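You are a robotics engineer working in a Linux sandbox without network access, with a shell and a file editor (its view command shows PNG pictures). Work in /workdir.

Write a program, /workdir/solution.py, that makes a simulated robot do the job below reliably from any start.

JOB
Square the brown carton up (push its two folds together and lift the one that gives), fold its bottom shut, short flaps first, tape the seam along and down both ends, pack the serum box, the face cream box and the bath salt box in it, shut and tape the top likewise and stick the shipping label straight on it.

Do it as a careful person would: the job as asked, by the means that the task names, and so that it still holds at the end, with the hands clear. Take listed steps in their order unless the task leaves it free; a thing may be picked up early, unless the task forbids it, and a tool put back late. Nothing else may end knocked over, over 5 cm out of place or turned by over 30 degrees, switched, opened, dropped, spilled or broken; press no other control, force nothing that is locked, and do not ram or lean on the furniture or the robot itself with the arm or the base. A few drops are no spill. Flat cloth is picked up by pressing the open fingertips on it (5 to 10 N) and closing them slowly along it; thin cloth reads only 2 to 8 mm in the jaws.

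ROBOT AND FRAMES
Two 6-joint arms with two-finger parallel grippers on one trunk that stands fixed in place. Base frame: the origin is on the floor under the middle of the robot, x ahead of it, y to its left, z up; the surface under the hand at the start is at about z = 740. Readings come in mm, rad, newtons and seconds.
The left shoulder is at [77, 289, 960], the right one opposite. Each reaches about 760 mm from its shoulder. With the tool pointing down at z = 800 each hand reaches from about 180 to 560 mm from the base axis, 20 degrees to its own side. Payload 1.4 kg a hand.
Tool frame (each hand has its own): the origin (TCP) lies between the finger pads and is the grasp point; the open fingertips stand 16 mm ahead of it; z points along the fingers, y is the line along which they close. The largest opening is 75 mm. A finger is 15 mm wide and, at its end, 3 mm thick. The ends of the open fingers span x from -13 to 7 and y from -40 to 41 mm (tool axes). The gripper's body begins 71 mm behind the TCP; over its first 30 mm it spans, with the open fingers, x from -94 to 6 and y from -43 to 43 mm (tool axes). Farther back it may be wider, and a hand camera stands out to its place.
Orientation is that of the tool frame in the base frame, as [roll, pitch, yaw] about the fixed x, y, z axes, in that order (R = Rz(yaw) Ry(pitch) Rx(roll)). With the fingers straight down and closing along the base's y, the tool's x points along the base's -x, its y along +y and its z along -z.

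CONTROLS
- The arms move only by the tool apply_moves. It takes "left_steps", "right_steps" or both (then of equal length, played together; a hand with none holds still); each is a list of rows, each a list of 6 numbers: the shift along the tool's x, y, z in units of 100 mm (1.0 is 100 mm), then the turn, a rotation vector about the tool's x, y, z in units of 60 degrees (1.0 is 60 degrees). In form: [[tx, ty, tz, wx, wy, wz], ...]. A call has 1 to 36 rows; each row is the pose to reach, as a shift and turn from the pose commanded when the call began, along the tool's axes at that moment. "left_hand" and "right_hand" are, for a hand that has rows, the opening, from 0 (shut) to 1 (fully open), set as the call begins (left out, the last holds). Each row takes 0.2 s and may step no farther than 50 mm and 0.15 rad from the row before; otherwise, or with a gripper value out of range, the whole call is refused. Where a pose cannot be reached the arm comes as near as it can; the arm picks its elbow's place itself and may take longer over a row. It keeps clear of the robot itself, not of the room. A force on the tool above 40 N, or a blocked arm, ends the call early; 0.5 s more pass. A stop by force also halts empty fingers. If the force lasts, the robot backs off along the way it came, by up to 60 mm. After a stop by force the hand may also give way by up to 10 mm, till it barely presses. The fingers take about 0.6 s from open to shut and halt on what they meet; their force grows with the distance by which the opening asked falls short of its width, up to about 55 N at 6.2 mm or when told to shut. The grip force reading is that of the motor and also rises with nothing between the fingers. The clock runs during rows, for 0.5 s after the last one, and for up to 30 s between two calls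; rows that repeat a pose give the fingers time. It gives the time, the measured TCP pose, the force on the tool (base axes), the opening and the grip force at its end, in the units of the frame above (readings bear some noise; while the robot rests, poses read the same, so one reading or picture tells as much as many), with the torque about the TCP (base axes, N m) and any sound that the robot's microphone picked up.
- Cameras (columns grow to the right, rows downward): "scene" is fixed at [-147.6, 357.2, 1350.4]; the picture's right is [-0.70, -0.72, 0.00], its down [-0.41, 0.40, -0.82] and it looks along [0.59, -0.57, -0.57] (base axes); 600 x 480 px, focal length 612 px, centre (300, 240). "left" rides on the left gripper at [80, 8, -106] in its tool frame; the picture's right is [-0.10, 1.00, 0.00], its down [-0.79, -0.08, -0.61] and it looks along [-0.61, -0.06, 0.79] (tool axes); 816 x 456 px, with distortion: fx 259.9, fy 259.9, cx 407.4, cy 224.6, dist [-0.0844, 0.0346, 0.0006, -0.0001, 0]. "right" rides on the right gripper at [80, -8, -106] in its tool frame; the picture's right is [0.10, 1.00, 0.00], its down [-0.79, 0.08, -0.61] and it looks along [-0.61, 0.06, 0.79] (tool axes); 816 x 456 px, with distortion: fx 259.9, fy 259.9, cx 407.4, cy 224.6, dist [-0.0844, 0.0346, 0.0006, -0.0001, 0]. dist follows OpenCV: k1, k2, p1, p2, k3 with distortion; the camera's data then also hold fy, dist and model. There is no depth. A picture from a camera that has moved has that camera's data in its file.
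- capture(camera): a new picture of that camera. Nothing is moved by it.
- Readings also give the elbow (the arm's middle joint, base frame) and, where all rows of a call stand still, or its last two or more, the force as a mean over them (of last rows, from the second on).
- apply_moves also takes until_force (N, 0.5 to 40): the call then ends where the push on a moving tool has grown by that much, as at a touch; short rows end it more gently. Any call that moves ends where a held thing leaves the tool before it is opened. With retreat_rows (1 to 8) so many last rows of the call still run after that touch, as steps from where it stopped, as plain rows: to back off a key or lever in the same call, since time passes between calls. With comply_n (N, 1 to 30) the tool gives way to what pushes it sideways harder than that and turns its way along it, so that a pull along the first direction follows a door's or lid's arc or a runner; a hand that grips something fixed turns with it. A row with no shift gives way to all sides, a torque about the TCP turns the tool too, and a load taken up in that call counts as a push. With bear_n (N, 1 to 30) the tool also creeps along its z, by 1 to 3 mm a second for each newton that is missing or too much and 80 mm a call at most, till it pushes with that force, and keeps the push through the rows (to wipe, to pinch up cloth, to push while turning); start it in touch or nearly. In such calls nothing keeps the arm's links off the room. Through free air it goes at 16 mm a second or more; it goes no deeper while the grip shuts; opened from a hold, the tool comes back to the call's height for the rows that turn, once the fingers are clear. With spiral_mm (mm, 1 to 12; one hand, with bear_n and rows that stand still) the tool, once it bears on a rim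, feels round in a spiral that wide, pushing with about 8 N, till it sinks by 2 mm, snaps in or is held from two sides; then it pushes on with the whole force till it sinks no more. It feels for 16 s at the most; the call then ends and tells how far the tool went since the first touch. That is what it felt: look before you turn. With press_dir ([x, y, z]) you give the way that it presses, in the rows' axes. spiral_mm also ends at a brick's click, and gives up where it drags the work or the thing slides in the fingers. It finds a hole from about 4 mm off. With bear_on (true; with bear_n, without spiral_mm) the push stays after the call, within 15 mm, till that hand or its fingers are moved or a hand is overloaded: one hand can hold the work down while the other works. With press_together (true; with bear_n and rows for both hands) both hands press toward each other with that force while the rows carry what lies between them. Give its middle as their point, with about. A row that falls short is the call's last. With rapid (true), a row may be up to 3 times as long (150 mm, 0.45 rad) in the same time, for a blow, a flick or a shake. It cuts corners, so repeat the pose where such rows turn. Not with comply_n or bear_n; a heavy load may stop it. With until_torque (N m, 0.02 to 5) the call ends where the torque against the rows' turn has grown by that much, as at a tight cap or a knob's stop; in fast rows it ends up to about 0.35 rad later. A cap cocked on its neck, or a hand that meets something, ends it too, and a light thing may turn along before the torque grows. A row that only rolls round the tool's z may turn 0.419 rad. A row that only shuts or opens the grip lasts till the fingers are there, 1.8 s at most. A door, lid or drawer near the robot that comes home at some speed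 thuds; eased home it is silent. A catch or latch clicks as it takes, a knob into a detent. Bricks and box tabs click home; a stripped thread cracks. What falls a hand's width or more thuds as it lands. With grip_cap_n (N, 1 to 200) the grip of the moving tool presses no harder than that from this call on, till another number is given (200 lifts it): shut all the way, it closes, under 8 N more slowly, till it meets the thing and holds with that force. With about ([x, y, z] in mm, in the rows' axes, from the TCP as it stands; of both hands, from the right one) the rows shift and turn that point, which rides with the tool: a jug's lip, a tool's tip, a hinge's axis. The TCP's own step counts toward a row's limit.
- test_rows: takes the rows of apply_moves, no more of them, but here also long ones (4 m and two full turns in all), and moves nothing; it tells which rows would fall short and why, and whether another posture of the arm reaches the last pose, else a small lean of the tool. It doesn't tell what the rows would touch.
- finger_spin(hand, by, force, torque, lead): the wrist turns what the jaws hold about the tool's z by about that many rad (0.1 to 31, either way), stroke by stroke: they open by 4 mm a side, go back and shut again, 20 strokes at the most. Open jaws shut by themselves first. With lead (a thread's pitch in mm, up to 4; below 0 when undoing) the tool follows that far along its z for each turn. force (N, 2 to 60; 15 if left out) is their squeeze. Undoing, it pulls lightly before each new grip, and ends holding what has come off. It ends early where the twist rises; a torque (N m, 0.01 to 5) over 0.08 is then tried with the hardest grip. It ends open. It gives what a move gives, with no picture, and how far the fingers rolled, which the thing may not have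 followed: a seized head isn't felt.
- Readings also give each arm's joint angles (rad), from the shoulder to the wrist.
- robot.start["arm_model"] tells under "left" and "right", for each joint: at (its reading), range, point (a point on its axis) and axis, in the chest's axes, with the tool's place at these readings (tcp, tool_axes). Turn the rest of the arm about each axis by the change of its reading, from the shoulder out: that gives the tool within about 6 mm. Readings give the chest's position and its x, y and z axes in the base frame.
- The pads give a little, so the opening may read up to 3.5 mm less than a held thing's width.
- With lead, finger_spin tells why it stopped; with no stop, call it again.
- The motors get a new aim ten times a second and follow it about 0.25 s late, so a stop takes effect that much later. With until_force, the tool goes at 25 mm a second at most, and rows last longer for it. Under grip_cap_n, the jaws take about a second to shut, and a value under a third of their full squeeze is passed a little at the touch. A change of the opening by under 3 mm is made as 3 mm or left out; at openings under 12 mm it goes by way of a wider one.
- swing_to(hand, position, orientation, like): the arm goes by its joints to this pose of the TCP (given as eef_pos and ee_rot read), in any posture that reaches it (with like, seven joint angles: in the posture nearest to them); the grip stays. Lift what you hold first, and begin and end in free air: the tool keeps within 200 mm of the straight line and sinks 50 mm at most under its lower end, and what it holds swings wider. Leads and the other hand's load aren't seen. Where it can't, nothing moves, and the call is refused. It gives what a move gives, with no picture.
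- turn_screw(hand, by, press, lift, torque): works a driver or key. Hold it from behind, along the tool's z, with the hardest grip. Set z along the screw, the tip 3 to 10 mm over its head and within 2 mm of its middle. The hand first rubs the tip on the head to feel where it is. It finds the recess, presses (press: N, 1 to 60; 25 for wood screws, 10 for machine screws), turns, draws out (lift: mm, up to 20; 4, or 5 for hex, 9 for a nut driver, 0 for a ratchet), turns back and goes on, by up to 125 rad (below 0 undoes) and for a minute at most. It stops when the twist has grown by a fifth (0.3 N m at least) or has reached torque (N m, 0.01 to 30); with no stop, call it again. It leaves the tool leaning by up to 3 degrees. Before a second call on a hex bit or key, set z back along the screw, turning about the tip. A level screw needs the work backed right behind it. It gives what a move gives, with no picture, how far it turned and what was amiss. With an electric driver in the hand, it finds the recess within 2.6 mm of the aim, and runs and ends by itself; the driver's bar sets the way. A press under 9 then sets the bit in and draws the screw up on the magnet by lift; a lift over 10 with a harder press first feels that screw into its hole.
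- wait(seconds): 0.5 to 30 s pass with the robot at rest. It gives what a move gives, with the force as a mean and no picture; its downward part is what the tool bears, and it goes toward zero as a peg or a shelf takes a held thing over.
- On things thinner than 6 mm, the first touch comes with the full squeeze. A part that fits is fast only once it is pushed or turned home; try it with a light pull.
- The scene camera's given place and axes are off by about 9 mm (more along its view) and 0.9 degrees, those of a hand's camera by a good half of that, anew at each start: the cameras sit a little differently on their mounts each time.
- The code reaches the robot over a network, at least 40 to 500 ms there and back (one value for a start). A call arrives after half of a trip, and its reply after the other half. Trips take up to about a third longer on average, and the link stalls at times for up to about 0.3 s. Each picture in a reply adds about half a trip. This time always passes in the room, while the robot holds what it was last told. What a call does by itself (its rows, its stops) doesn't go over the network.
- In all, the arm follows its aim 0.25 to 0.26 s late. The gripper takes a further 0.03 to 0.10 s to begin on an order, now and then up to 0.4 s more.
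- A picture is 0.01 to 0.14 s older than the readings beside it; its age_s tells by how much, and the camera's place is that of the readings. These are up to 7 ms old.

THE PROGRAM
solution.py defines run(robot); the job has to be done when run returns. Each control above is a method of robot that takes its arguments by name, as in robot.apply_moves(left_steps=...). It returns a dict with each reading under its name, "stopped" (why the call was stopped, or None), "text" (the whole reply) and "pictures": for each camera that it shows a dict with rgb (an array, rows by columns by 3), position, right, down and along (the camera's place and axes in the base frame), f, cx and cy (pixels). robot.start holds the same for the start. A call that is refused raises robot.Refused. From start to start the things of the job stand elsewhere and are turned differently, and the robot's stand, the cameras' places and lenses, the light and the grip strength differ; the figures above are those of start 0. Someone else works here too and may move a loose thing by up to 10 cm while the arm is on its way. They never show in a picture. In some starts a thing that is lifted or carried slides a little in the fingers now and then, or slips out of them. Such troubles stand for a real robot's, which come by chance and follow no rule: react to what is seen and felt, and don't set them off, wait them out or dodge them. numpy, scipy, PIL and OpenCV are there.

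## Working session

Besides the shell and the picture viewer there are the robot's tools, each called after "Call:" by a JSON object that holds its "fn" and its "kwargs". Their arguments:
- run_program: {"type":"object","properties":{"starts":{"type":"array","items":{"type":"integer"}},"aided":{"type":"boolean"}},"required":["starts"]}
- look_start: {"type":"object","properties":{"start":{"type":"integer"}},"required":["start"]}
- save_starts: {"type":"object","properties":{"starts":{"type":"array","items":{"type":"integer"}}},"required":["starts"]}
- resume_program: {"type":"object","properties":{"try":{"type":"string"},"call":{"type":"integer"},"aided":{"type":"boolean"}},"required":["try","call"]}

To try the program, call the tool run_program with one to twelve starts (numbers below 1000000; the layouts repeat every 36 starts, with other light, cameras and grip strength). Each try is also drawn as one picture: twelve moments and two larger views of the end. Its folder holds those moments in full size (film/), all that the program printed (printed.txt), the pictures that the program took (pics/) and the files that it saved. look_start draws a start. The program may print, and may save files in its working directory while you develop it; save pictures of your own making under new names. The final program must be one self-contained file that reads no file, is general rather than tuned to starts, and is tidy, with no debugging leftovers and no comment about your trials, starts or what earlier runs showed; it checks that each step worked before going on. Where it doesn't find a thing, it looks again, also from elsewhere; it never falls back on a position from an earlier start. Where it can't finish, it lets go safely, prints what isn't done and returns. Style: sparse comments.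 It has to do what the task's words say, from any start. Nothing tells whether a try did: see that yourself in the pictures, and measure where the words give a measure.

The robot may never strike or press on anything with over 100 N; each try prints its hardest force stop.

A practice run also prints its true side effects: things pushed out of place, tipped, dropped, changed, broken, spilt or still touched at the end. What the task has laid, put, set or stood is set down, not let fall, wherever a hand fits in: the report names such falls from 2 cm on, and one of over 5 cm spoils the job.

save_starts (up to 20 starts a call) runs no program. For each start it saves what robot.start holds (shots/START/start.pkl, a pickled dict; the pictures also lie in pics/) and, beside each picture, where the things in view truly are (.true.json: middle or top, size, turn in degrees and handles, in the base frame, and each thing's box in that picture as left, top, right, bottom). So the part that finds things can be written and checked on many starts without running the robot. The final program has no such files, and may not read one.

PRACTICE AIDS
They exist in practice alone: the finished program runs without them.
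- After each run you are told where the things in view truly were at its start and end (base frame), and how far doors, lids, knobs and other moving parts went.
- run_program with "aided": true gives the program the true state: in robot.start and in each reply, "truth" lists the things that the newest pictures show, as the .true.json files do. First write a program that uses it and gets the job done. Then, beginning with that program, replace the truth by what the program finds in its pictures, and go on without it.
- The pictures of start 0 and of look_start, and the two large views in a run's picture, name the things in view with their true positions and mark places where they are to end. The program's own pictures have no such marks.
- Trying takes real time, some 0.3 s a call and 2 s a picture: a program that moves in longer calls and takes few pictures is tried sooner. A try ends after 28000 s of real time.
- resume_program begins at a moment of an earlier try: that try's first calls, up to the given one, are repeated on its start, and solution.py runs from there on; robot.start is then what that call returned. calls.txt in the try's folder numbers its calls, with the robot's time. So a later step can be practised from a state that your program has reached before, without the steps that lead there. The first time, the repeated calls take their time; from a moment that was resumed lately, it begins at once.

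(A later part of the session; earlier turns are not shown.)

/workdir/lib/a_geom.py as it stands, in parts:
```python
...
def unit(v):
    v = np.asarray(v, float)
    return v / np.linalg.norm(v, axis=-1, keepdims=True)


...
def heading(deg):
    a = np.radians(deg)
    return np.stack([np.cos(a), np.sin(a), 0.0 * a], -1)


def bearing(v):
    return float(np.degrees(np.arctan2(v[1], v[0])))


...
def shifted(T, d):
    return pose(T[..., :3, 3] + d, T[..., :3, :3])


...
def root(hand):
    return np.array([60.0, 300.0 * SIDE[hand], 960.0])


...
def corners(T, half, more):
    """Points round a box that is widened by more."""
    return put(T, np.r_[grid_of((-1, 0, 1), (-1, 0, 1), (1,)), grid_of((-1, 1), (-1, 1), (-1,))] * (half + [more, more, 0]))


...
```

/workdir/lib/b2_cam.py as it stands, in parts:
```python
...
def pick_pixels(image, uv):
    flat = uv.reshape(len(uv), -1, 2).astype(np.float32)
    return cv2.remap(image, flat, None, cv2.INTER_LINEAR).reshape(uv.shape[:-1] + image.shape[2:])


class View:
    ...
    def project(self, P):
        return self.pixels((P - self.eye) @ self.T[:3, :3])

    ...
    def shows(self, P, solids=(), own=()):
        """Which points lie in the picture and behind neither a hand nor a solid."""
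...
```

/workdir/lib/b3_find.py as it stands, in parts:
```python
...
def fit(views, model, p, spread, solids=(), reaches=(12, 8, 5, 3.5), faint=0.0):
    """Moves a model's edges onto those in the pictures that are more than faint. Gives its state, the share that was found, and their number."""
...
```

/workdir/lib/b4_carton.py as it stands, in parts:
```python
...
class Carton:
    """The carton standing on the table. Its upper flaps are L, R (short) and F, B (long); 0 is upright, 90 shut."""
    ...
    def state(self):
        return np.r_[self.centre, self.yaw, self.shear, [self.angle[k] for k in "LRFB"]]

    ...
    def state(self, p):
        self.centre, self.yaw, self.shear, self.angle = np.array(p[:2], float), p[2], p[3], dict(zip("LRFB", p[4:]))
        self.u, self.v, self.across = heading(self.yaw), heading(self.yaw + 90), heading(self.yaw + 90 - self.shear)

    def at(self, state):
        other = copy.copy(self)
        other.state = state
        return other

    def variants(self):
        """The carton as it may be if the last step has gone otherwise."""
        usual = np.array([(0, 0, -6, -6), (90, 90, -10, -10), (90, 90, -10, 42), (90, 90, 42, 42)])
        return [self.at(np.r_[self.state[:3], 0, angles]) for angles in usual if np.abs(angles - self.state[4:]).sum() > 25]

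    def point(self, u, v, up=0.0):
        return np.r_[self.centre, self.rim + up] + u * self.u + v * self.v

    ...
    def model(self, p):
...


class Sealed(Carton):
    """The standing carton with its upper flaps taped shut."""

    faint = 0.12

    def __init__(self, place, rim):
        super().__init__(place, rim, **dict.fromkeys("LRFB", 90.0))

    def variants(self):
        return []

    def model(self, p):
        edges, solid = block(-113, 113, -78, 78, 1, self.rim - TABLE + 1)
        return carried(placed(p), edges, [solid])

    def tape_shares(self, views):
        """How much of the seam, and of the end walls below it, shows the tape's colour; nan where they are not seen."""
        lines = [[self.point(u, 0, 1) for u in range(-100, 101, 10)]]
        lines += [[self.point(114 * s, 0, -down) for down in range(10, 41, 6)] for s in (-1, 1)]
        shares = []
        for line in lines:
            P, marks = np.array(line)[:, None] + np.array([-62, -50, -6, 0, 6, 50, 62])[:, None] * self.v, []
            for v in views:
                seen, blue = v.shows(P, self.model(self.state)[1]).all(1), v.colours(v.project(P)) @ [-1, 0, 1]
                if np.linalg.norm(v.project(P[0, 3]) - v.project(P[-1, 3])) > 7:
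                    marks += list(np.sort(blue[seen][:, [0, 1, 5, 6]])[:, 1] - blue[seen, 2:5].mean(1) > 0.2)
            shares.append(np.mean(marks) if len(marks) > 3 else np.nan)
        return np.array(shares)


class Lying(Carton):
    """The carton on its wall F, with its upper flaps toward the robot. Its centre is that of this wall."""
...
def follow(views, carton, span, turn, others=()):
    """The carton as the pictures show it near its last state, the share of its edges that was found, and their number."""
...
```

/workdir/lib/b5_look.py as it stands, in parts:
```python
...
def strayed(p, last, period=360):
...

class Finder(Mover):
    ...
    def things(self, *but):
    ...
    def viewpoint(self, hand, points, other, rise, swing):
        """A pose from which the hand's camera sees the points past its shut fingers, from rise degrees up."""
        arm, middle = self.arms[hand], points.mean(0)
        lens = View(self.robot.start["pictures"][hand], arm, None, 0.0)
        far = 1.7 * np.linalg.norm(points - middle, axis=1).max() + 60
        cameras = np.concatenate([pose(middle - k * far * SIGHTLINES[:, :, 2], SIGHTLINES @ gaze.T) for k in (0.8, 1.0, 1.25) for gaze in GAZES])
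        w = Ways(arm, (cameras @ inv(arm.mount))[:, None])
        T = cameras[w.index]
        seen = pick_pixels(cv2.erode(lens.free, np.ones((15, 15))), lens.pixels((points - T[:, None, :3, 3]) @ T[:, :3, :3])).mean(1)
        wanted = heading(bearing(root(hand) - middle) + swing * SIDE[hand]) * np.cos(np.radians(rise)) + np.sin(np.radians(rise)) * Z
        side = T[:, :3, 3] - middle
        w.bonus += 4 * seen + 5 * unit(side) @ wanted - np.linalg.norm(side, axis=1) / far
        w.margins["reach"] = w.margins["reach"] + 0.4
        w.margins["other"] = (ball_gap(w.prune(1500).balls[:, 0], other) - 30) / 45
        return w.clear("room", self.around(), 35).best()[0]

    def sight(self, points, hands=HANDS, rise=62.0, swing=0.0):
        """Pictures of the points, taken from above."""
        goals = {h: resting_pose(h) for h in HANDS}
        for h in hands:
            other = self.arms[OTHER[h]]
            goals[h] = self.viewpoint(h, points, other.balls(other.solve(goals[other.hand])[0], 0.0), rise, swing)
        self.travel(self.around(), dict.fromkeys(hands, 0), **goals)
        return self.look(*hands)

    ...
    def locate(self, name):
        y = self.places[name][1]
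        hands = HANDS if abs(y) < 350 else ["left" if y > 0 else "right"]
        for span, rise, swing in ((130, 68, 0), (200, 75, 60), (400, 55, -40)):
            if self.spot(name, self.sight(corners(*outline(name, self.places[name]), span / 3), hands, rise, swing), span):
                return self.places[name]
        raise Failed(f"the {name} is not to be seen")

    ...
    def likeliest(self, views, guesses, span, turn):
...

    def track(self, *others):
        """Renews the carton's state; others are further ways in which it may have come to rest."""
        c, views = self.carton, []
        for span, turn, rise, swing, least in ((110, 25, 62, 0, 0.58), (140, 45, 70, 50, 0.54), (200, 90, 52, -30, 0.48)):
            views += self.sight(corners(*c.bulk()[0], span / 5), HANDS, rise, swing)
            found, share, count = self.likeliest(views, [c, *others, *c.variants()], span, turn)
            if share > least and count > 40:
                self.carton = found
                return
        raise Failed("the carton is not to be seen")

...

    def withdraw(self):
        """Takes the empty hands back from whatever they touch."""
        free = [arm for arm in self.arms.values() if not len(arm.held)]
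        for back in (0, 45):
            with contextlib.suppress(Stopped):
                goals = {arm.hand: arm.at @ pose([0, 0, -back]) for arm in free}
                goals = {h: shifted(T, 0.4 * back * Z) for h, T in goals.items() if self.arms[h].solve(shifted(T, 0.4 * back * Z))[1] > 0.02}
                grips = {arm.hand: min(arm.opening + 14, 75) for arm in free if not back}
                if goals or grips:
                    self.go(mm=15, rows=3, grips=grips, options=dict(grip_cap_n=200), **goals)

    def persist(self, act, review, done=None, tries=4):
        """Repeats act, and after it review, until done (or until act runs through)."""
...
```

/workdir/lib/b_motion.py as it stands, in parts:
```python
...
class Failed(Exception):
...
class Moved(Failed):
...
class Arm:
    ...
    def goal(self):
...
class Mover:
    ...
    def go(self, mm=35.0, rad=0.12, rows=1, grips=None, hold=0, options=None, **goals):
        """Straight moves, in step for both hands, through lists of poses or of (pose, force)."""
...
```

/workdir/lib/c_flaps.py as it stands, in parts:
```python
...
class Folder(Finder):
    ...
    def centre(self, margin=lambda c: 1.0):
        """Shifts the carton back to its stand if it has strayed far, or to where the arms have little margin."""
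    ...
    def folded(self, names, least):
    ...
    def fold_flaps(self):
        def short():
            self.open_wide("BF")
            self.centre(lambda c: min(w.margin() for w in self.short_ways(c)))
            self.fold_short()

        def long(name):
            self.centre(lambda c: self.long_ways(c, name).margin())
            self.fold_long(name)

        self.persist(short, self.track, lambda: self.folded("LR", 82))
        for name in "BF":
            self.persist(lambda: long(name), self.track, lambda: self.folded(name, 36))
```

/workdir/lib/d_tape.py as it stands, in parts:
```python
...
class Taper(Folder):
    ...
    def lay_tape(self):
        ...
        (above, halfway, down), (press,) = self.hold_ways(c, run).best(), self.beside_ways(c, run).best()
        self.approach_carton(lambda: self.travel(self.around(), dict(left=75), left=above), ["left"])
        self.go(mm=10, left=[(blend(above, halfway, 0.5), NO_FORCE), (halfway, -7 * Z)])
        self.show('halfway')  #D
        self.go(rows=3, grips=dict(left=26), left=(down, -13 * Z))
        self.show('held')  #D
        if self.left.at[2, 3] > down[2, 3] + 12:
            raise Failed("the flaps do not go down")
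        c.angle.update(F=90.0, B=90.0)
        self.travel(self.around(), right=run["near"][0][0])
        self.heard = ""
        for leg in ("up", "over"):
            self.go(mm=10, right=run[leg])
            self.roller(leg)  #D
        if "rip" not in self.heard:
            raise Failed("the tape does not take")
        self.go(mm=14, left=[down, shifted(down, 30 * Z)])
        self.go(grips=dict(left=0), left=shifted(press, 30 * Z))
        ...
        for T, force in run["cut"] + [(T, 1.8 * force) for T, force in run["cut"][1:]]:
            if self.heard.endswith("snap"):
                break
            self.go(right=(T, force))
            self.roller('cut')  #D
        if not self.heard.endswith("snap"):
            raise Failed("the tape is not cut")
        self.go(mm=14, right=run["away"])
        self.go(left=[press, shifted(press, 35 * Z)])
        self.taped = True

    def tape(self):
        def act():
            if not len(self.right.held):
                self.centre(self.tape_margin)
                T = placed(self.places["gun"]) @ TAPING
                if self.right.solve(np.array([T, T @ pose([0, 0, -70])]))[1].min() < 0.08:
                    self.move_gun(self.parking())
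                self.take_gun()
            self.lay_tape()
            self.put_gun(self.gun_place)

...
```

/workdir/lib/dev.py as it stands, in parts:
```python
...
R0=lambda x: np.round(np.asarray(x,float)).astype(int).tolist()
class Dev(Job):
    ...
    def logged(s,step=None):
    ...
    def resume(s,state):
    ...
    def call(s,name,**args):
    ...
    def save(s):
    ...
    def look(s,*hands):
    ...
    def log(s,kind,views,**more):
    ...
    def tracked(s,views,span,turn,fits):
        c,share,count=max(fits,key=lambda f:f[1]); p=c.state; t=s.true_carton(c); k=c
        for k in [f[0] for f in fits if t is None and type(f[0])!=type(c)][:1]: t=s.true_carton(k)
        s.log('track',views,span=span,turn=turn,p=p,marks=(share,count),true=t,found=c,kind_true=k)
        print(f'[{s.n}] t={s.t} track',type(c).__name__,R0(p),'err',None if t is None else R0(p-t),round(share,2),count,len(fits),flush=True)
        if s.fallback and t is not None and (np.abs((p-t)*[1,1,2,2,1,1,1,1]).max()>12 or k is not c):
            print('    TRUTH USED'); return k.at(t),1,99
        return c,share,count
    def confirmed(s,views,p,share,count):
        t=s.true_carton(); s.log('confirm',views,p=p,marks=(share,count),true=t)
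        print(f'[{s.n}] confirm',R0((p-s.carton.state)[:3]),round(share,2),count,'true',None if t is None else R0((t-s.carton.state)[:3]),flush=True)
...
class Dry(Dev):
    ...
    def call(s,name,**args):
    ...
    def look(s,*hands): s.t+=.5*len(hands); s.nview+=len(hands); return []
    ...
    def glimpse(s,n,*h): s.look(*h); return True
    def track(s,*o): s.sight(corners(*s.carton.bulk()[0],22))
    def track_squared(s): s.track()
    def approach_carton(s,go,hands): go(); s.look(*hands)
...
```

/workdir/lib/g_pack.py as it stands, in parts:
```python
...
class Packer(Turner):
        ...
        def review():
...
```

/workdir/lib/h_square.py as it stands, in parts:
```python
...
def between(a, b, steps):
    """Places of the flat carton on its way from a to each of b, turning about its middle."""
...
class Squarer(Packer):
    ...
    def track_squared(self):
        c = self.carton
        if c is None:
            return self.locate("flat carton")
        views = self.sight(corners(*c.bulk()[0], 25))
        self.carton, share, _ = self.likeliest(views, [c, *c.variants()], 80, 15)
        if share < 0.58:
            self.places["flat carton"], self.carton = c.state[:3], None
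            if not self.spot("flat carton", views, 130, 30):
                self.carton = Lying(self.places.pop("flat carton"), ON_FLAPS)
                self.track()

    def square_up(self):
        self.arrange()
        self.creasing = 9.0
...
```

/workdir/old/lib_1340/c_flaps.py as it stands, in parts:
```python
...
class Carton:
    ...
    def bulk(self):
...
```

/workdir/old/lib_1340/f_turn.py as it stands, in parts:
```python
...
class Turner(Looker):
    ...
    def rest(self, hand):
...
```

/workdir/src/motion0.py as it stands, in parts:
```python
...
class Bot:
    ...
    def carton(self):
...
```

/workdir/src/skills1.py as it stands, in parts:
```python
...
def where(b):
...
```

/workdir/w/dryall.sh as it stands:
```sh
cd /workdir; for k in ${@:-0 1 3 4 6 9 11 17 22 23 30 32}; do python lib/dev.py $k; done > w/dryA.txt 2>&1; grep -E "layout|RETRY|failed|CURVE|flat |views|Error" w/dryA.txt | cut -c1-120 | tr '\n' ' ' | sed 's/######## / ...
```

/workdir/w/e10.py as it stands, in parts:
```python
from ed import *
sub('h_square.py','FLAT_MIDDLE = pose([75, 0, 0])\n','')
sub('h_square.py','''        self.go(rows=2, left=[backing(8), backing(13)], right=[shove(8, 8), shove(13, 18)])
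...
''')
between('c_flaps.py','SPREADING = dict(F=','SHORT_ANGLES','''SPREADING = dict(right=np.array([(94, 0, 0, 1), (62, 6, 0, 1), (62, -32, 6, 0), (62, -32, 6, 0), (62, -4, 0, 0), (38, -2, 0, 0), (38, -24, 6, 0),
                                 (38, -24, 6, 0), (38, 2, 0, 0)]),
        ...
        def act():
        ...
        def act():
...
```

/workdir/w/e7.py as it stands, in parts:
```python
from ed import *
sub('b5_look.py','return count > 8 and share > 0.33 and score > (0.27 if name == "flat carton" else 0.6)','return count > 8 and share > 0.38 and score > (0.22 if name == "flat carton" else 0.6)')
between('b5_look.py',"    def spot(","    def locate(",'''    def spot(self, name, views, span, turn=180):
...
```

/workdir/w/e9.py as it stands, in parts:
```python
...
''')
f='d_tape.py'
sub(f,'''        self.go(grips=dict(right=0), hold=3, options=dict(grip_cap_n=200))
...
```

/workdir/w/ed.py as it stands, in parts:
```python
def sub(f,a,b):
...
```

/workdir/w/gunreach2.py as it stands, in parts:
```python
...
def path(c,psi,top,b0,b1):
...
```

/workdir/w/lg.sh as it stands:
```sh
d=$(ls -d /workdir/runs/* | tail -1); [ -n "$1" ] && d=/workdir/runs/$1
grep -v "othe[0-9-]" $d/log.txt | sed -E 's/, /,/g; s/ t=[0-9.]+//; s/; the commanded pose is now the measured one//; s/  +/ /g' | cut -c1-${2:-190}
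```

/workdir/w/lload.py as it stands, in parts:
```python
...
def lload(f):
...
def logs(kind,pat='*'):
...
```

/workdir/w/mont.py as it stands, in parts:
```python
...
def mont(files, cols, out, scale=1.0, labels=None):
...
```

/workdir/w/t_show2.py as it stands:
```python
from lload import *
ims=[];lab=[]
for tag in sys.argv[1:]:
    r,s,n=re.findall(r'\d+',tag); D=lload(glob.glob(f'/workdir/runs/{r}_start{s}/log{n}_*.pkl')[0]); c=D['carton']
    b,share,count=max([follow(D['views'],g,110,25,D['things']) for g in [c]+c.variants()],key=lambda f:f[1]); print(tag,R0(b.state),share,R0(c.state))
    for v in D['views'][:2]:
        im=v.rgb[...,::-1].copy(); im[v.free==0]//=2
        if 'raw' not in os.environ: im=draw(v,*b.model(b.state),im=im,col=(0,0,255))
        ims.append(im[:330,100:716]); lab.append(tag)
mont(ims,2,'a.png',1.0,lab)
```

```bash
cd /workdir; bash w/lg.sh 080_start32 170 | sed -n '/^\[175\]/,/^\[268\]/p' | grep -vE "spot|way|confirm|gripped"; cd w; raw=1 python t_show2.py 080_32@267 080_1@174 080_30@161 >/dev/null; python - <<'E'
from lload import *
D=lload('/workdir/runs/080_start32/log267_track.pkl'); c=Sealed(D['p'],D['carton'].rim); v=D['views'][0]
uv=v.project(c.point(-114,0,-30)).astype(int); im=v.rgb[max(uv[1]-90,0):uv[1]+90,uv[0]-120:uv[0]+120,::-1]
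D2=lload('/workdir/runs/080_start32/log297_track.pkl'); 
cv2.imwrite('a.png',cv2.resize(im,None,fx=3,fy=3,interpolation=cv2.INTER_CUBIC))
E
```

```text
[175] track Carton [454,-219,-57,1,6,89,-18,42] err [0,-4,0,1,-87,-2,-65,-1] 0.62 167 4
 TRUTH USED
[175] real=818 cpu=111 ===== taping its bottom
[184] held | l p=[414,-148,934] e=[1,2,-1]/1 W=[0,-1,-14] o=26.7 | r p=[373,-662,852] e=[6,0,10]/1 W=[1,0,0] o=21.8
 # 186 heard: rip,rip
[186] up roller 108 11 13 beta 86
 # 187 heard: rip
[187] over roller 44 -5 11 beta 87
 # 191 right hand out of reach,approached as far as the arm can: row 33 (row 33: the arm would meet the other arm; short by 3.0 mm and 0.017 rad) heard: rip,rip,rip,rip
 RETRY a pose is out of reach
 # 196 heard: snap
[203] track Carton [459,-216,-56,2,83,26,46,51] err [4,-1,0,1,-10,-67,-44,-40] 0.54 177 4
 TRUTH USED
[212] held | l p=[399,-139,935] e=[-13,11,0]/3 W=[2,-3,-17] o=27.1 | r p=[367,-664,842] e=[2,0,0]/0 W=[-1,0,0] o=21.8
 # 214 heard: rip
[214] up roller 128 5 2 beta 84
 # 215 heard: rip,rip
[215] over roller 49 -1 13 beta 87
 # 219 right hand out of reach,approached as far as the arm can: row 34 (row 34: the arm would meet the other arm; short by 10.0 mm and 0.017 rad) heard: rip,rip,rip,rip,
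 RETRY a pose is out of reach
 # 224 heard: snap
[231] track Carton [458,-220,-57,0,74,83,-20,70] err [1,-3,0,-1,-19,-10,-110,-21] 0.53 199 4
 TRUTH USED
[241] track Carton [461,-218,-56,2,93,92,79,70] err [3,-1,0,1,0,-1,-12,-21] 0.52 180 4
 TRUTH USED
[244] held | l p=[406,-138,934] e=[-9,14,0]/3 W=[2,-3,-17] o=27.1 | r p=[343,-379,1227] e=[-1,4,3]/1 W=[-2,-3,-2] o=21.8
[246] up roller 126 5 2 beta 84
 # 247 heard: rip,rip
[247] over roller 52 1 14 beta 87
 # 251 heard: rip,rip,rip,rip,rip
[252] along roller -145 7 10 beta 40
[253] off roller -136 1 -7 beta 38
 # 254 heard: rip
[254] down roller -114 -7 -64 beta 35
[255] cut roller -114 -6 -66 beta 47
 # 256 heard: snap
[256] cut roller -111 -3 -62 beta 52
[267] track Carton [472,-222,-51,1,94,93,80,85] err [4,-2,1,1,0,0,-10,-5] 0.63 150 4
[267] real=1351 cpu=146 ===== turning it upright
 lying [475.0,-210.0,-65.0] 1.2
[272] pinch | l p=[353,-155,873] e=[0,1,0]/0 W=[3,-4,0] o=0.0 | r p=[502,-359,861] e=[0,2,-4]/1 W=[-4,3,1] o=0.0
[273] lying | l p=[417,-99,882] e=[-2,-2,1]/0 W=[2,-4,0] o=0.0 | r p=[513,-331,875] e=[-2,1,-4]/1 W=[-2,4,0] o=0.0
[277] track Lying [479,-210,-64,0,-1,3,-5,-4] err [1,-3,0,0,-2,3,-7,-5] 0.68 131 2
[282] stands | l p=[297,379,978] e=[-3,-1,-2]/1 W=[0,0,2] o=0.0 | r p=[510,-170,905] e=[-5,-1,5]/1 W=[1,1,-5] o=3.0
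[287] track Carton [450,-210,-58,-1,0,-1,2,-2] err [1,-3,0,0,-2,-1,1,-3] 0.74 141 1
[287] real=1471 cpu=155 ===== packing the boxes
 pair 53 l:reac3.2,trun8.0,slop1.4,cart1.8,room5.6 r:reac1.7,trun6.8,slop1.5,cart3.1,room6.0
[292] spread | l p=[528,-153,905] e=[-5,-9,2]/1 W=[4,3,0] o=0.0 | r p=[361,-268,910] e=[1,5,4]/1 W=[-4,-4,0] o=0.0
[297] track Carton [461,-205,-60,-1,0,0,-18,80] err [0,-4,0,0,-1,0,0,82] 0.66 161 4
 TRUTH USED
 pair 56 l:reac2.5,trun8.0,slop1.3,cart1.4,room5.9 r:reac1.7,trun7.2,slop1.5,cart3.0,room6.0
[301] spread | l p=[538,-147,907] e=[-8,-9,4]/1 W=[4,3,0] o=0.0 | r p=[368,-260,907] e=[-1,2,1]/1 W=[-4,-3,0] o=0.0
[305] track Carton [476,-192,-59,-1,0,87,-17,80] err [1,-2,0,0,-1,87,3,82] 0.66 155 4
 TRUTH USED
 pair 51 l:reac2.3,trun8.0,slop1.3,cart1.7,room4.9 r:reac2.0,trun8.0,slop1.6,cart2.7,room6.0
[310] spread | l p=[557,-131,908] e=[-3,-7,5]/1 W=[4,2,0] o=0.0 | r p=[386,-247,910] e=[2,3,4]/1 W=[-4,-2,-2] o=0.0
[315] track Carton [489,-186,-63,-1,0,-2,-17,-6] err [1,-4,0,0,-1,-2,3,-3] 0.81 140 1
[320] shifted | l p=[298,378,979] e=[-2,-2,-1]/0 W=[0,0,1] o=0.0 | r p=[382,-256,887] e=[-2,-1,-2]/1 W=[0,0,1] o=3.0
[325] track Carton [454,-205,-57,-1,0,-1,-15,-6] err [1,-3,0,0,-2,-1,3,-4] 0.76 134 1
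 pack bath salt box r:reac-29.9,trun5.5,room-0.9,into1.3 r:reac2.1,trun8.0,cart1.0
 restow bath salt box left [390.0,10.0,330.0]
[333] grip | l p=[509,337,769] e=[2,-1,0]/0 W=[-1,0,1] o=49.5 | r p=[297,-379,980] e=[-3,1,0]/0 W=[0,0,-1] o=0.0
[337] down | l p=[387,12,768] e=[-3,2,-1]/1 W=[1,-1,-4] o=49.5 | r p=[297,-379,980] e=[-3,1,0]/0 W=[0,0,0] o=0.0
 pack bath salt box r:reac1.3,trun5.5,room1.3,into1.3 r:reac2.1,trun8.0,cart1.0
[343] grip | l p=[300,381,983] e=[0,1,3]/0 W=[0,0,-2] o=72.6 | r p=[390,4,765] e=[0,-1,-4]/0 W=[-1,0,2] o=49.5
 # 345 stopped in row 1 (right hand): the held thing left the tool
 RETRY stopped in row 1 (right hand): the held thing left the tool
[355] track Carton [454,-205,-57,-1,0,-1,-15,-6] err [1,-3,0,0,-1,-1,3,-3] 0.82 140 1
 pack bath salt box r:reac1.2,trun5.3,room1.3,into1.3 r:reac2.2,trun8.0,cart1.0
 pack bath salt box r:reac1.2,trun5.3,room1.3,into1.3 r:reac2.2,trun8.0,cart1.0
[359] grip | l p=[300,380,977] e=[0,0,-3]/1 W=[0,0,2] o=0.0 | r p=[387,3,768] e=[0,-2,-1]/0 W=[-1,0,0] o=49.5
[363] down | l p=[300,380,978] e=[0,0,-2]/1 W=[0,0,1] o=0.0 | r p=[472,-187,782] e=[-9,1,-2]/1 W=[1,0,-2] o=49.5
[368] track Carton [454,-204,-57,-1,0,-1,-15,-7] err [1,-2,0,-1,-1,-1,3,-4] 0.75 131 1
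 pack face cream box r:reac-12.0,trun8.0,room-0.1,into-2.1 r:reac1.1,trun8.0,cart-1.0
 restow face cream box left [390.0,10.0,30.0]
[372] grip | l p=[525,230,775] e=[2,2,-3]/1 W=[-1,0,1] o=54.5 | r p=[301,-380,983] e=[1,0,3]/1 W=[0,0,-2] o=0.0
[376] down | l p=[390,14,777] e=[0,4,-1]/1 W=[0,0,-2] o=54.5 | r p=[302,-380,983] e=[2,0,3]/1 W=[0,0,-2] o=0.0
 pack face cream box r:reac1.3,trun6.6,room2.2,into1.3 r:reac1.5,trun8.0,cart0.5
[382] grip | l p=[301,381,976] e=[1,1,-4]/1 W=[0,0,2] o=74.6 | r p=[397,16,775] e=[-2,0,-3]/0 W=[0,0,1] o=54.5
[386] down | l p=[301,380,976] e=[1,0,-4]/1 W=[0,0,3] o=74.6 | r p=[442,-221,807] e=[-6,-3,22]/0 W=[2,3,-12] o=54.8
 RETRY the face cream box does not go down
[393] down | l p=[291,381,1029] e=[-2,1,-5]/1 W=[0,0,3] o=74.6 | r p=[396,13,774] e=[-3,-4,-4]/1 W=[0,0,0] o=54.5
[398] track Carton [455,-205,-57,-1,0,-1,-15,-7] err [1,-3,0,-1,-1,-1,3,-4] 0.72 142 1
 pack face cream box r:reac1.3,trun6.6,room2.2,into1.3 r:reac1.5,trun8.0,cart0.5
 pack face cream box r:reac1.3,trun6.6,room2.2,into1.3 r:reac1.5,trun8.0,cart0.5
[402] grip | l p=[299,380,978] e=[-1,0,-2]/1 W=[0,0,1] o=0.0 | r p=[396,12,775] e=[-2,-2,-3]/1 W=[0,0,1] o=55.1
[406] down | l p=[299,380,977] e=[-1,0,-3]/1 W=[0,0,2] o=0.0 | r p=[442,-221,795] e=[-7,-3,10]/1 W=[1,1,-7] o=54.5
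[411] track Carton [455,-204,-57,-1,0,0,-16,-7] err [0,-2,0,-1,-1,0,1,-4] 0.74 138 1
 pack serum box r:reac1.9,trun4.9,room1.8,into1.3 r:reac1.3,trun7.7,cart0.8
 pack serum box r:reac1.9,trun4.9,room1.8,into1.3 r:reac1.3,trun7.7,cart0.8
[415] grip | l p=[299,382,977] e=[-1,2,-3]/1 W=[0,0,2] o=0.0 | r p=[374,97,775] e=[0,-1,0]/0 W=[0,0,0] o=37.6
[419] down | l p=[299,382,977] e=[-1,2,-3]/1 W=[0,0,2] o=0.0 | r p=[434,-219,817] e=[-4,-4,-6]/1 W=[0,0,1] o=37.6
[424] track Carton [455,-204,-57,-1,0,-1,-16,-7] err [0,-3,0,-1,-1,-1,1,-4] 0.74 140 1
[424] real=2066 cpu=195 ===== folding its top shut
 pair 129 l:reac2.2,trun4.4,flap1.8,room1.9 r:reac1.8,trun8.0,flap1.8,room1.8
[428] in | l p=[373,-132,811] e=[6,-2,-2]/1 W=[-1,1,-1] o=74.9 | r p=[480,-316,816] e=[-4,2,2]/1 W=[0,0,-3] o=74.9
[429] pinched | l p=[368,-127,806] e=[1,3,-7]/1 W=[0,1,0] o=15.8 | r p=[483,-319,812] e=[-2,-2,-2]/0 W=[0,0,-1] o=17.2
[434] track Carton [458,-205,-57,-1,94,91,-17,-3] err [3,-4,0,0,1,1,1,-1] 0.69 173 4
[438] flap held | l p=[472,-73,901] e=[1,3,-3]/1 W=[0,1,0] o=2.6 | r p=[301,-380,978] e=[1,0,-2]/1 W=[0,0,1] o=0.0
[440] creased | l p=[420,-112,862] e=[3,-2,13]/7 W=[-1,0,-12] o=3.3 | r p=[301,-380,978] e=[1,0,-2]/1 W=[0,0,1] o=0.0
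[446] track Carton [457,-210,-57,0,88,88,-18,38] err [-1,-3,0,0,-5,-3,3,-4] 0.72 173 1
[451] flap held | l p=[326,-175,898] e=[5,2,-3]/0 W=[-2,3,2] o=2.6 | r p=[301,-380,982] e=[1,0,2]/1 W=[0,0,-1] o=0.0
[453] creased | l p=[426,-126,903] e=[37,7,54]/18 W=[0,-9,-19] o=3.0 | r p=[302,-380,983] e=[2,0,3]/1 W=[0,0,-2] o=0.0
[459] track Carton [466,-209,-59,0,90,90,27,42] err [0,-2,0,1,-3,-1,-1,-1] 0.74 165 1
[463] flap held | l p=[372,-150,897] e=[1,-2,-1]/1 W=[0,2,0] o=2.6 | r p=[300,-380,978] e=[0,0,-2]/0 W=[0,0,2] o=0.0
[465] creased | l p=[434,-123,905] e=[34,7,55]/16 W=[0,-9,-20] o=3.6 | r p=[300,-380,977] e=[0,0,-3]/0 W=[0,0,2] o=0.0
[471] track Carton [471,-205,-63,-1,88,89,30,41] err [2,-2,0,1,-4,-2,2,-1] 0.74 173 1
[475] flap held | l p=[384,-139,896] e=[1,-2,0]/1 W=[1,1,0] o=2.6 | r p=[300,-379,979] e=[0,1,-1]/1 W=[0,0,1] o=0.0
[477] creased | l p=[444,-116,905] e=[34,7,55]/16 W=[-1,-8,-20] o=3.6 | r p=[300,-379,979] e=[0,1,-1]/1 W=[0,0,0] o=0.0
[483] track Carton [473,-199,-68,-2,92,90,29,42] err [1,-3,0,-1,0,0,0,0] 0.69 168 4
[488] shifted | l p=[299,379,976] e=[-1,-1,-4]/1 W=[0,0,3] o=0.0 | r p=[438,-99,886] e=[0,0,2]/1 W=[0,0,-1] o=3.0
[493] track Carton [462,-210,-58,-3,90,89,30,84] err [1,-3,0,-1,-2,-1,2,42] 0.61 171 4
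 TRUTH USED
[497] flap held | l p=[369,-150,899] e=[1,-1,2]/1 W=[1,0,-1] o=2.6 | r p=[301,-380,977] e=[1,0,-3]/0 W=[0,0,2] o=0.0
[499] creased | l p=[429,-128,902] e=[34,5,53]/18 W=[0,-8,-20] o=2.6 | r p=[301,-380,977] e=[1,0,-3]/0 W=[0,0,2] o=0.0
[505] track Carton [470,-213,-60,-3,92,89,29,42] err [0,-3,0,-1,-1,-1,1,0] 0.7 167 4
folding its top shut failed: it did not work in several tries
[505] real=2576 cpu=234 ===== letting go
[507] real=2589 cpu=235 ===== setting the box down
[507] real=2589 cpu=235 ===== laying the tape gun down
[507] real=2589 cpu=235 ===== putting the tape gun back
[518] real=2625 cpu=235 ===== clearing the hands
not done: folding its top shut,taping its top,sticking the label on
```

View /workdir/w/a.png

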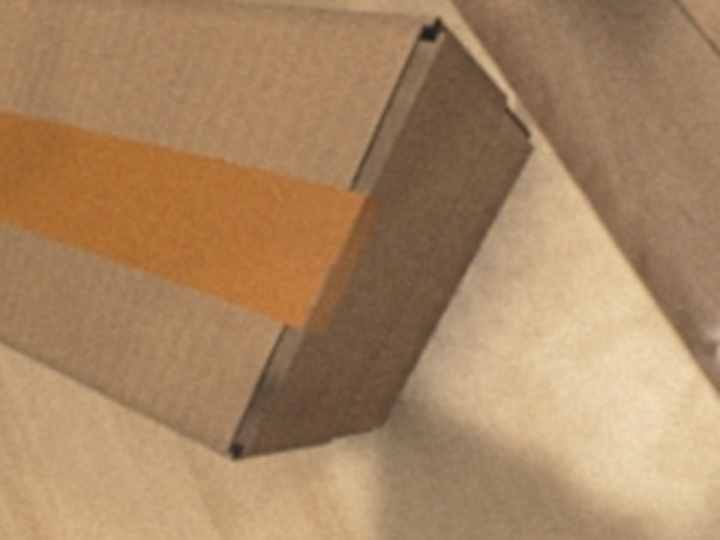

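```bash
cd /workdir/w; sed -i 's/    faint = 0.12/    faint = 0.2/' ../lib/b4_carton.py; cat > t_neg.py <<'E'
from lload import *
from multiprocessing import Pool
def one(f):
    D=lload(f); c=D.get('kind_true') or D['carton']; t=D['true']; V=D['views'][:2]; rng=np.random.default_rng(len(f))
    if t is None or min(t[6:])>80: return
    c=c.at(t); g=lambda k,span=110,turn=25: follow(V,k,span,turn,D['things'])
    other=Carton(t[:3]+[0,0,20],c.rim) if isinstance(c,Lying) else Lying(t[:3]+[20,0,-15],c.rim)
    a=rng.uniform(0,360); far=c.at(t+np.r_[190*heading(a)[:2],[0]*6]); near=c.at(t+np.r_[90*heading(a)[:2],15,[0]*5]); n=g(near)
    return type(c).__name__,g(c)[1],g(other)[1],g(far)[1],n[1],strayed(n[0].state,t),g(Sealed(t,c.rim))[1]
def conf(f):
    D=lload(f); c=D['carton']; t=D['true']; V=D['views']; out=[]
    if min(c.state[6:])>80: c=Sealed(c.state,c.rim)
    if t is None: return
    for d in (0,25,50,90):
      for a in ((0,) if d==0 else (30,150,270)):
        k=c.at(c.state+np.r_[d*heading(a+c.yaw)[:2],[0]*6]); p,share,count=fit(V,k.model,k.state,k.spread,D['things'],(12,8,5,3.5),k.faint); out.append((d,share,count,strayed(p,k.state),strayed(t,c.state)))
    return D['tag'],out
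if __name__=='__main__':
    cv2.setNumThreads(1); P=Pool(2); q=lambda x:np.percentile(x,[0,5,25,50,75,95,100]).round(2).tolist()
    R=[r for r in P.map(one,logs('track','080_*')) if r]
    for kind in ('Carton','Lying'):
        A=np.array([r[1:] for r in R if r[0]==kind]); print(kind,len(A))
        for i,n in enumerate(('true','other','far','near','nearerr','sealed')): print('  ',n,q(A[:,i]))
    R=[r for r in P.map(conf,logs('confirm','080_*')) if r]; A=np.array([x for _,o in R for x in o]); pickle.dump(R,open('conf.pkl','wb'))
    for d in (0,25,50,90): B=A[(A[:,0]==d)&(A[:,2]>12)&(A[:,4]<12)]; print(d,len(B),'share',q(B[:,1]),'stray',q(B[:,3]))
    print([(t,np.round(o[0][1:],2).tolist()) for t,o in R if o[0][1]<.3 or o[0][3]>12 or o[0][2]<15 or o[0][4]>12])
E
time python t_neg.py
```

```text
Carton 61
   true [0.4, 0.44, 0.49, 0.54, 0.58, 0.65, 0.69]
   other [0.12, 0.14, 0.2, 0.23, 0.26, 0.32, 0.35]
   far [0.1, 0.13, 0.2, 0.24, 0.27, 0.33, 0.35]
   near [0.4, 0.44, 0.49, 0.54, 0.59, 0.65, 0.69]
   nearerr [0.85, 1.77, 3.08, 3.58, 4.44, 6.53, 8.12]
   sealed [0.24, 0.31, 0.41, 0.46, 0.49, 0.61, 0.66]
Lying 10
   true [0.48, 0.49, 0.53, 0.55, 0.58, 0.6, 0.6]
   other [0.19, 0.2, 0.24, 0.29, 0.32, 0.39, 0.41]
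   far [0.14, 0.14, 0.15, 0.19, 0.25, 0.27, 0.27]
   near [0.48, 0.49, 0.53, 0.55, 0.58, 0.6, 0.6]
   nearerr [1.15, 1.4, 1.82, 3.39, 3.77, 4.53, 4.98]
   sealed [0.23, 0.25, 0.27, 0.28, 0.33, 0.43, 0.46]
0 74 share [0.38, 0.46, 0.53, 0.62, 0.7, 0.81, 0.84] stray [0.42, 1.23, 2.91, 3.85, 5.7, 8.5, 17.95]
25 222 share [0.05, 0.13, 0.2, 0.29, 0.45, 0.69, 0.86] stray [1.39, 3.4, 6.81, 10.17, 15.06, 25.63, 44.87]
50 220 share [0.0, 0.05, 0.12, 0.18, 0.27, 0.55, 0.78] stray [0.0, 2.04, 3.92, 6.2, 10.56, 26.07, 45.98]
90 218 share [0.0, 0.03, 0.09, 0.17, 0.24, 0.37, 0.48] stray [0.0, 1.83, 4.09, 6.28, 9.9, 16.63, 32.18]
[('080_9@150', [0.53, 57.0, 22.0, 22.83]), ('080_17@93', [0.66, 16.0, 12.62, 3.5]), ('080_30@111', [0.8, 15.0, 17.95, 4.22])]
real	2m17.670s
user	4m11.521s
sys	0m1.963s
```

```bash
cd /workdir/w; cat > e13.py <<'E'
from ed import *
sub('b5_look.py','''heading(bearing(root(hand) - middle) + swing * SIDE[hand])''','''heading(bearing(root(hand) - middle) + swing)''')
sub('b5_look.py','''    def sight(self, points, hands=HANDS, rise=62.0, swing=0.0):
        """Pictures of the points, taken from above."""''','''    def sight(self, points, hands=HANDS, rise=62.0, swings=(0, 0)):
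        """Pictures of the points from above, each hand's from a side that is swung round from its own."""''')
sub('b5_look.py','''0.0), rise, swing)
        self.travel''','''0.0), rise, swings[HANDS.index(h)])
        self.travel''')
sub('b5_look.py','''span / 3), hands, rise, swing), span)''','''span / 3), hands, rise, (swing, -swing)), span)''')
sub('b5_look.py','''> 0.7:
                break''','''> 0.47:
                break''')
between('b5_look.py','    def track(self','    def withdraw','''    def track(self, *others, rise=62, swings=(0, 0)):
        """Renews the carton's state; others are further ways in which it may have come to rest. Gives the pictures."""
        c, views = self.carton, []
        for span, turn, least, *side in ((110, 25, 0.43, rise, swings), (140, 45, 0.39, 70, (50, -50)), (200, 90, 0.35, 52, (-30, 30))):
            views += self.sight(corners(*c.bulk()[0], span / 5), HANDS, *side)
            found, share, count = self.likeliest(views, [c, *others, *c.variants()], span, turn)
            if share > least and count > 40:
                self.carton = found
                return views
        raise Failed("the carton is not to be seen")

    def approach_carton(self, go, hands):
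        """Goes to the carton and makes sure that it still stands there."""
        c = self.carton
        go()
        views = self.look(*hands)
        p, share, count = fit(views, c.model, c.state, c.spread, self.things(), (12, 8, 5, 3.5), c.faint)
        self.confirmed(views, p, share, count)  #D
        if count > 12 and (share < 0.4 or count > 25 and strayed(p, c.state) > 11):
            self.track()
            if strayed(self.carton.state, c.state) > 9:
                raise Moved("the carton has moved")
            self.carton = c
            go()

''')
sub('h_square.py','if share < 0.58:','if share < 0.4:')
sub('c_flaps.py','self.folded("LR", 82)','self.folded("LR", 80)')
sub('d_tape.py','''        c.angle.update(F=90.0, B=90.0)
''','''        self.carton = Sealed(c.state, c.rim)
''')
sub('d_tape.py','''        self.go(left=[press, shifted(press, 35 * Z)])
        self.taped = True
''','''        self.go(left=[press, shifted(press, 35 * Z)])

    def check_tape(self):
        """Looks whether the flaps are shut, and how far the tape runs."""
        rim, creased = self.carton.rim, dict(L=90, R=90, F=48, B=48)
        views = self.track(Carton(self.carton.state, rim, **creased), rise=50, swings=(0, 100))
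        self.carton = follow(views, Sealed(self.carton.state, rim), 15, 4)[0]
        seam, *ends = self.tape_seen(views)  #D
        seam, *ends = self.carton.tape_shares(views)  #R
        self.taped = seam > 0.85 and not any(end < 0.6 for end in ends)
        if not seam > 0.12:
            self.carton = follow(views, Carton(self.carton.state, rim, **creased), 15, 4)[0]
''')
sub('d_tape.py','''            if not len(self.right.held):
                self.centre(self.tape_margin)
''','''            if not len(self.right.held):
                if not isinstance(self.carton, Sealed):
                    self.centre(self.tape_margin)
''')
sub('d_tape.py','''            self.track()

        self.taped = False
        self.persist(act, review, lambda: self.taped and self.folded("FB", 80))''','''            self.check_tape()

        self.taped = False
        self.persist(act, review, lambda: self.taped)''')
sub('d_tape.py','''        seam, *ends = self.tape_seen(views)  #D
        seam, *ends = self.carton.tape_shares(views)  #R
''','''        seam, *ends = self.carton.tape_shares(views)
        self.tape_seen(views, seam, ends)  #D
''')
sub('dev.py','''    def confirmed(s''','''    def tape_seen(s,views,seam,ends):
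        print(f'[{s.n}] TAPE',np.round([seam,*ends],2).tolist(),flush=True); s.log('tape',views,p=s.carton.state,true=None)
    def confirmed(s''')
sub('dev.py','''    def track(s,*o): s.sight(corners(*s.carton.bulk()[0],22))
''','''    def track(s,*o,**k): s.sight(corners(*s.carton.bulk()[0],22),**k)
    def check_tape(s): s.track(rise=50,swings=(0,100)); s.taped=True; d=(s.right.goal@s.right.mount)[:3,3]-s.carton.point(0,0); print('    eye',R0([d@s.carton.u,d@s.carton.v,d[2]]))
''')
sub('dev.py','''np.abs((p-t)*[1,1,2,2,1,1,1,1]).max()>12''','''np.abs((p-t)*[1,1,2,2,.6,.6,.7,.7]).max()>14''')
E
python e13.py; cd ..; bash w/dryall.sh 0 4 23; grep eye w/dryA.txt
```

```text
layout 0 flat [471,-199,-131] [463,-224,-74] 1.3 views 78 calls 237 t 697.2 
layout 4 flat [407,-317,-90] [430,-340,-77] 0.8 views 78 calls 240 t 707.1 
layout 23 flat [335,-254,-57] [439,-323,-79] 1.1 views 78 calls 240 t 719.5 
    eye [175, -111, 304]
    eye [132, -185, 159]
    eye [187, -89, 304]
    eye [238, -14, 253]
    eye [182, -99, 304]
    eye [280, -51, 207]
```

```bash
cd /workdir/w; cat > t_ends.py <<'E'
from lload import *
def wall_image(v,c,s):
    vs,ds=np.arange(-80,80,.5),np.arange(-25,100,.5)
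    P=c.point(0,0)+np.where(ds>0,114,114+ds)[:,None,None]*s*c.u+vs[None,:,None]*c.v-np.maximum(ds,0)[:,None,None]*Z
    im=pick_pixels(v.rgb,v.project(P))[...,::-1].copy(); im[~v.shows(P,c.model(c.state)[1])]//=4
    for d in range(0,100,10): im[int((d+25)*2),:12 if d%50 else 30]=255
    return cv2.convertScaleAbs(im,alpha=1.4)
if __name__=='__main__':
    ims=[];lab=[]
    for f in [f for p in sys.argv[1:] for f in (glob.glob('/workdir/runs/'+p) if 'pkl' in p else logs('tape',p))]:
        D=lload(f); c=Sealed(D['p'],D['carton'].rim)
        for s in (-1,1):
            v=max(D['views'],key=lambda v:s*unit(v.eye-c.point(114*s,0,-30))@c.u); ims.append(wall_image(v,c,s)[::2,::2] if 'half' in os.environ else wall_image(v,c,s)); lab.append(D['tag'][4:]+' '+'LR'[s>0])
    mont(ims,8 if 'half' in os.environ else 4,'a.png',1.0,lab)
E
python t_ends.py 080_start32/log267_track.pkl 080_start30/log161_track.pkl; cp a.png b.png; python - <<'E'
import cv2,glob,numpy as np
f=sorted(glob.glob('/workdir/runs/080_start32/film/*'))
print(f[-3:]); a=cv2.imread('/workdir/w/b.png'); b=cv2.imread(f[-1]); print(a.shape,b.shape)
b=cv2.resize(b,None,fx=a.shape[1]/b.shape[1]*.6,fy=a.shape[1]/b.shape[1]*.6); b=np.pad(b,((0,0),(0,a.shape[1]-b.shape[1]),(0,0))); cv2.imwrite('/workdir/w/a.png',np.r_[a,b])
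E
```

```text
['/workdir/runs/080_start32/film/09_900s.png', '/workdir/runs/080_start32/film/10_1055s.png', '/workdir/runs/080_start32/film/11_1194s.png']
(250, 1280, 3) (400, 640, 3)
```

View /workdir/w/a.png

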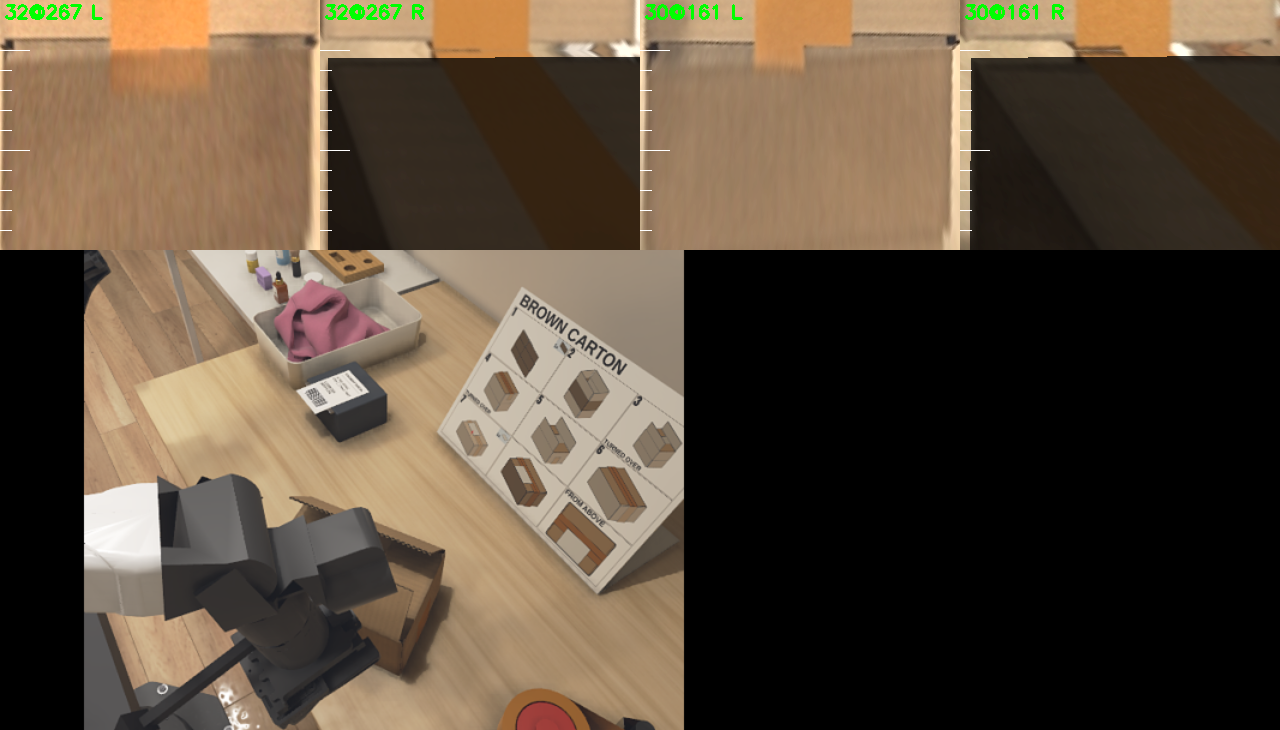

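```bash
cd /workdir; cat > solution.py <<'E'
import sys; sys.path.insert(0,'/workdir/lib')
from dev import *
class E(Dev):
    def roller(s,tag):
        super().roller(tag); s.save()
        if tag in('off','down','cut'): s.call('capture',camera='scene')
    def persist(s,act,review,done=None,tries=4):
        if act.__name__=='act' and 'tape' in act.__qualname__: act(); review(); return
        super().persist(act,review,done,tries)
def run(robot):
    j=E(robot).resume('080_start32/state175'); j.n=175
    for a in j.arms.values(): a.gripping=False
    j.stand=STANDS[0]
    j.logged(j.tape)
E
```

```text
(no output)
```

Call:
{"fn": "resume_program", "kwargs": {"try": "080_start32", "call": 175, "aided": true}}

```text
start 32: the program ran to its end; ended at 412 s after 7 calls; force stops 1, the hardest at 40 N; side effects: none; picture: runs/082_start32/film.png
truly, at the start (base frame, mm): serum box middle [446.0, 137.0, 759.0], turned -79.0 degrees; brown carton inside top [510.0, -87.0, 818.0], turned -108.0 degrees; face cream box middle [520.0, 235.0, 760.0], turned -90.0 degrees; bath salt box middle [552.0, 143.0, 756.0], turned -25.0 degrees; shipping label middle [649.0, 160.0, 815.0], turned -90.0 degrees; brown carton back bottom flap middle [422.0, -216.0, 751.0], turned to 0.0 degrees (shut 90.0, open 0.0); brown carton front bottom flap middle [468.0, -73.0, 742.0], turned to 0.0 degrees (shut 90.0, open 0.0); brown carton left bottom flap middle [482.0, -41.0, 748.0], turned to 0.0 degrees (shut 90.0, open 0.0); brown carton right bottom flap middle [415.0, -251.0, 744.0], turned to -0.0 degrees (shut 90.0, open 0.0); brown carton back wall middle [506.0, -243.0, 751.0], turned to 178.0 degrees (shut 90.0, open 0.0); brown carton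 left wall middle [563.0, -67.0, 748.0], turned to 2.0 degrees (shut 90.0, open 0.0); brown carton right wall middle [496.0, -277.0, 744.0], turned to 2.0 degrees (shut 90.0, open 0.0); brown carton back top flap middle [591.0, -270.0, 751.0], turned to 0.0 degrees (shut 90.0, open 0.0); label feeder middle [675.0, 160.0, 777.0], turned -90.0 degrees; brown carton front top flap middle [637.0, -127.0, 742.0], turned to 0.0 degrees (shut 90.0, open 0.0); brown carton left top flap middle [644.0, -93.0, 748.0], turned to 0.0 degrees (shut 90.0, open 0.0)
truly, at the end (base frame, mm): brown carton middle [411.0, -260.0, 866.0], turned -50.0 degrees; serum box middle [384.0, 112.0, 759.0], turned 32.0 degrees; brown carton inside top [470.0, -210.0, 911.0], turned -50.0 degrees; face cream box middle [520.0, 235.0, 760.0], turned -90.0 degrees; bath salt box middle [502.0, 342.0, 756.0], turned -28.0 degrees; shipping label middle [649.0, 160.0, 815.0], turned -90.0 degrees; brown carton left bottom flap middle [423.0, -157.0, 911.0], turned to 92.9 degrees (shut 90.0, open 0.0); brown carton left wall middle [400.0, -127.0, 866.0], turned to 87.4 degrees (shut 90.0, open 0.0); brown carton back bottom flap middle [513.0, -183.0, 945.0], turned to 42.2 degrees (shut 90.0, open 0.0); brown carton front bottom flap middle [432.0, -242.0, 943.0], turned to 46.4 degrees (shut 90.0, open 0.0); brown carton back wall middle [533.0, -166.0, 866.0], turned to 92.6 degrees (shut 90.0, open 0.0); brown carton left top flap middle [401.0, -128.0, 782.0], turned to 1.3 degrees (shut 90.0, open 0.0); brown carton right bottom flap middle [520.0, -268.0, 912.0], turned to 91.6 degrees (shut 90.0, open 0.0); brown carton back top flap middle [532.0, -166.0, 778.0], turned to 0.8 degrees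 (shut 90.0, open 0.0); brown carton front top flap middle [411.0, -259.0, 778.0], turned to 0.7 degrees (shut 90.0, open 0.0); brown carton right wall middle [544.0, -299.0, 866.0], turned to 87.4 degrees (shut 90.0, open 0.0)
truly, parts that move: brown carton back bottom flap turns from 90 (shut) to 0 (open) degrees: 0 at the start, -28.3 to 80.8 on the way, 42.2 at the end; brown carton front bottom flap turns from 90 (shut) to 0 (open) degrees: 0 at the start, -24.3 to 82.1 on the way, 46.4 at the end; brown carton left bottom flap turns from 90 (shut) to 0 (open) degrees: 0 at the start, 0 to 164.6 on the way, 92.9 at the end; brown carton right bottom flap turns from 90 (shut) to 0 (open) degrees: -0 at the start, -0 to 161.7 on the way, 91.6 at the end; brown carton back wall turns from 90 (shut) to 0 (open) degrees: 178 at the start, 45 to 178 on the way, 92.6 at the end; brown carton left wall turns from 90 (shut) to 0 (open) degrees: 2 at the start, 2 to 135 on the way, 87.4 at the end; brown carton right wall turns from 90 (shut) to 0 (open) degrees: 2 at the start, 2 to 135 on the way, 87.4 at the end; brown carton back top flap turns from 90 (shut) to 0 (open) degrees: 0 at the start, -0.7 to 1.3 on the way, 0.8 at the end
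calls 182 t 412.0 truth used | 0 | super().persist(act,review,done,tries) | KeyError: 'left'
```

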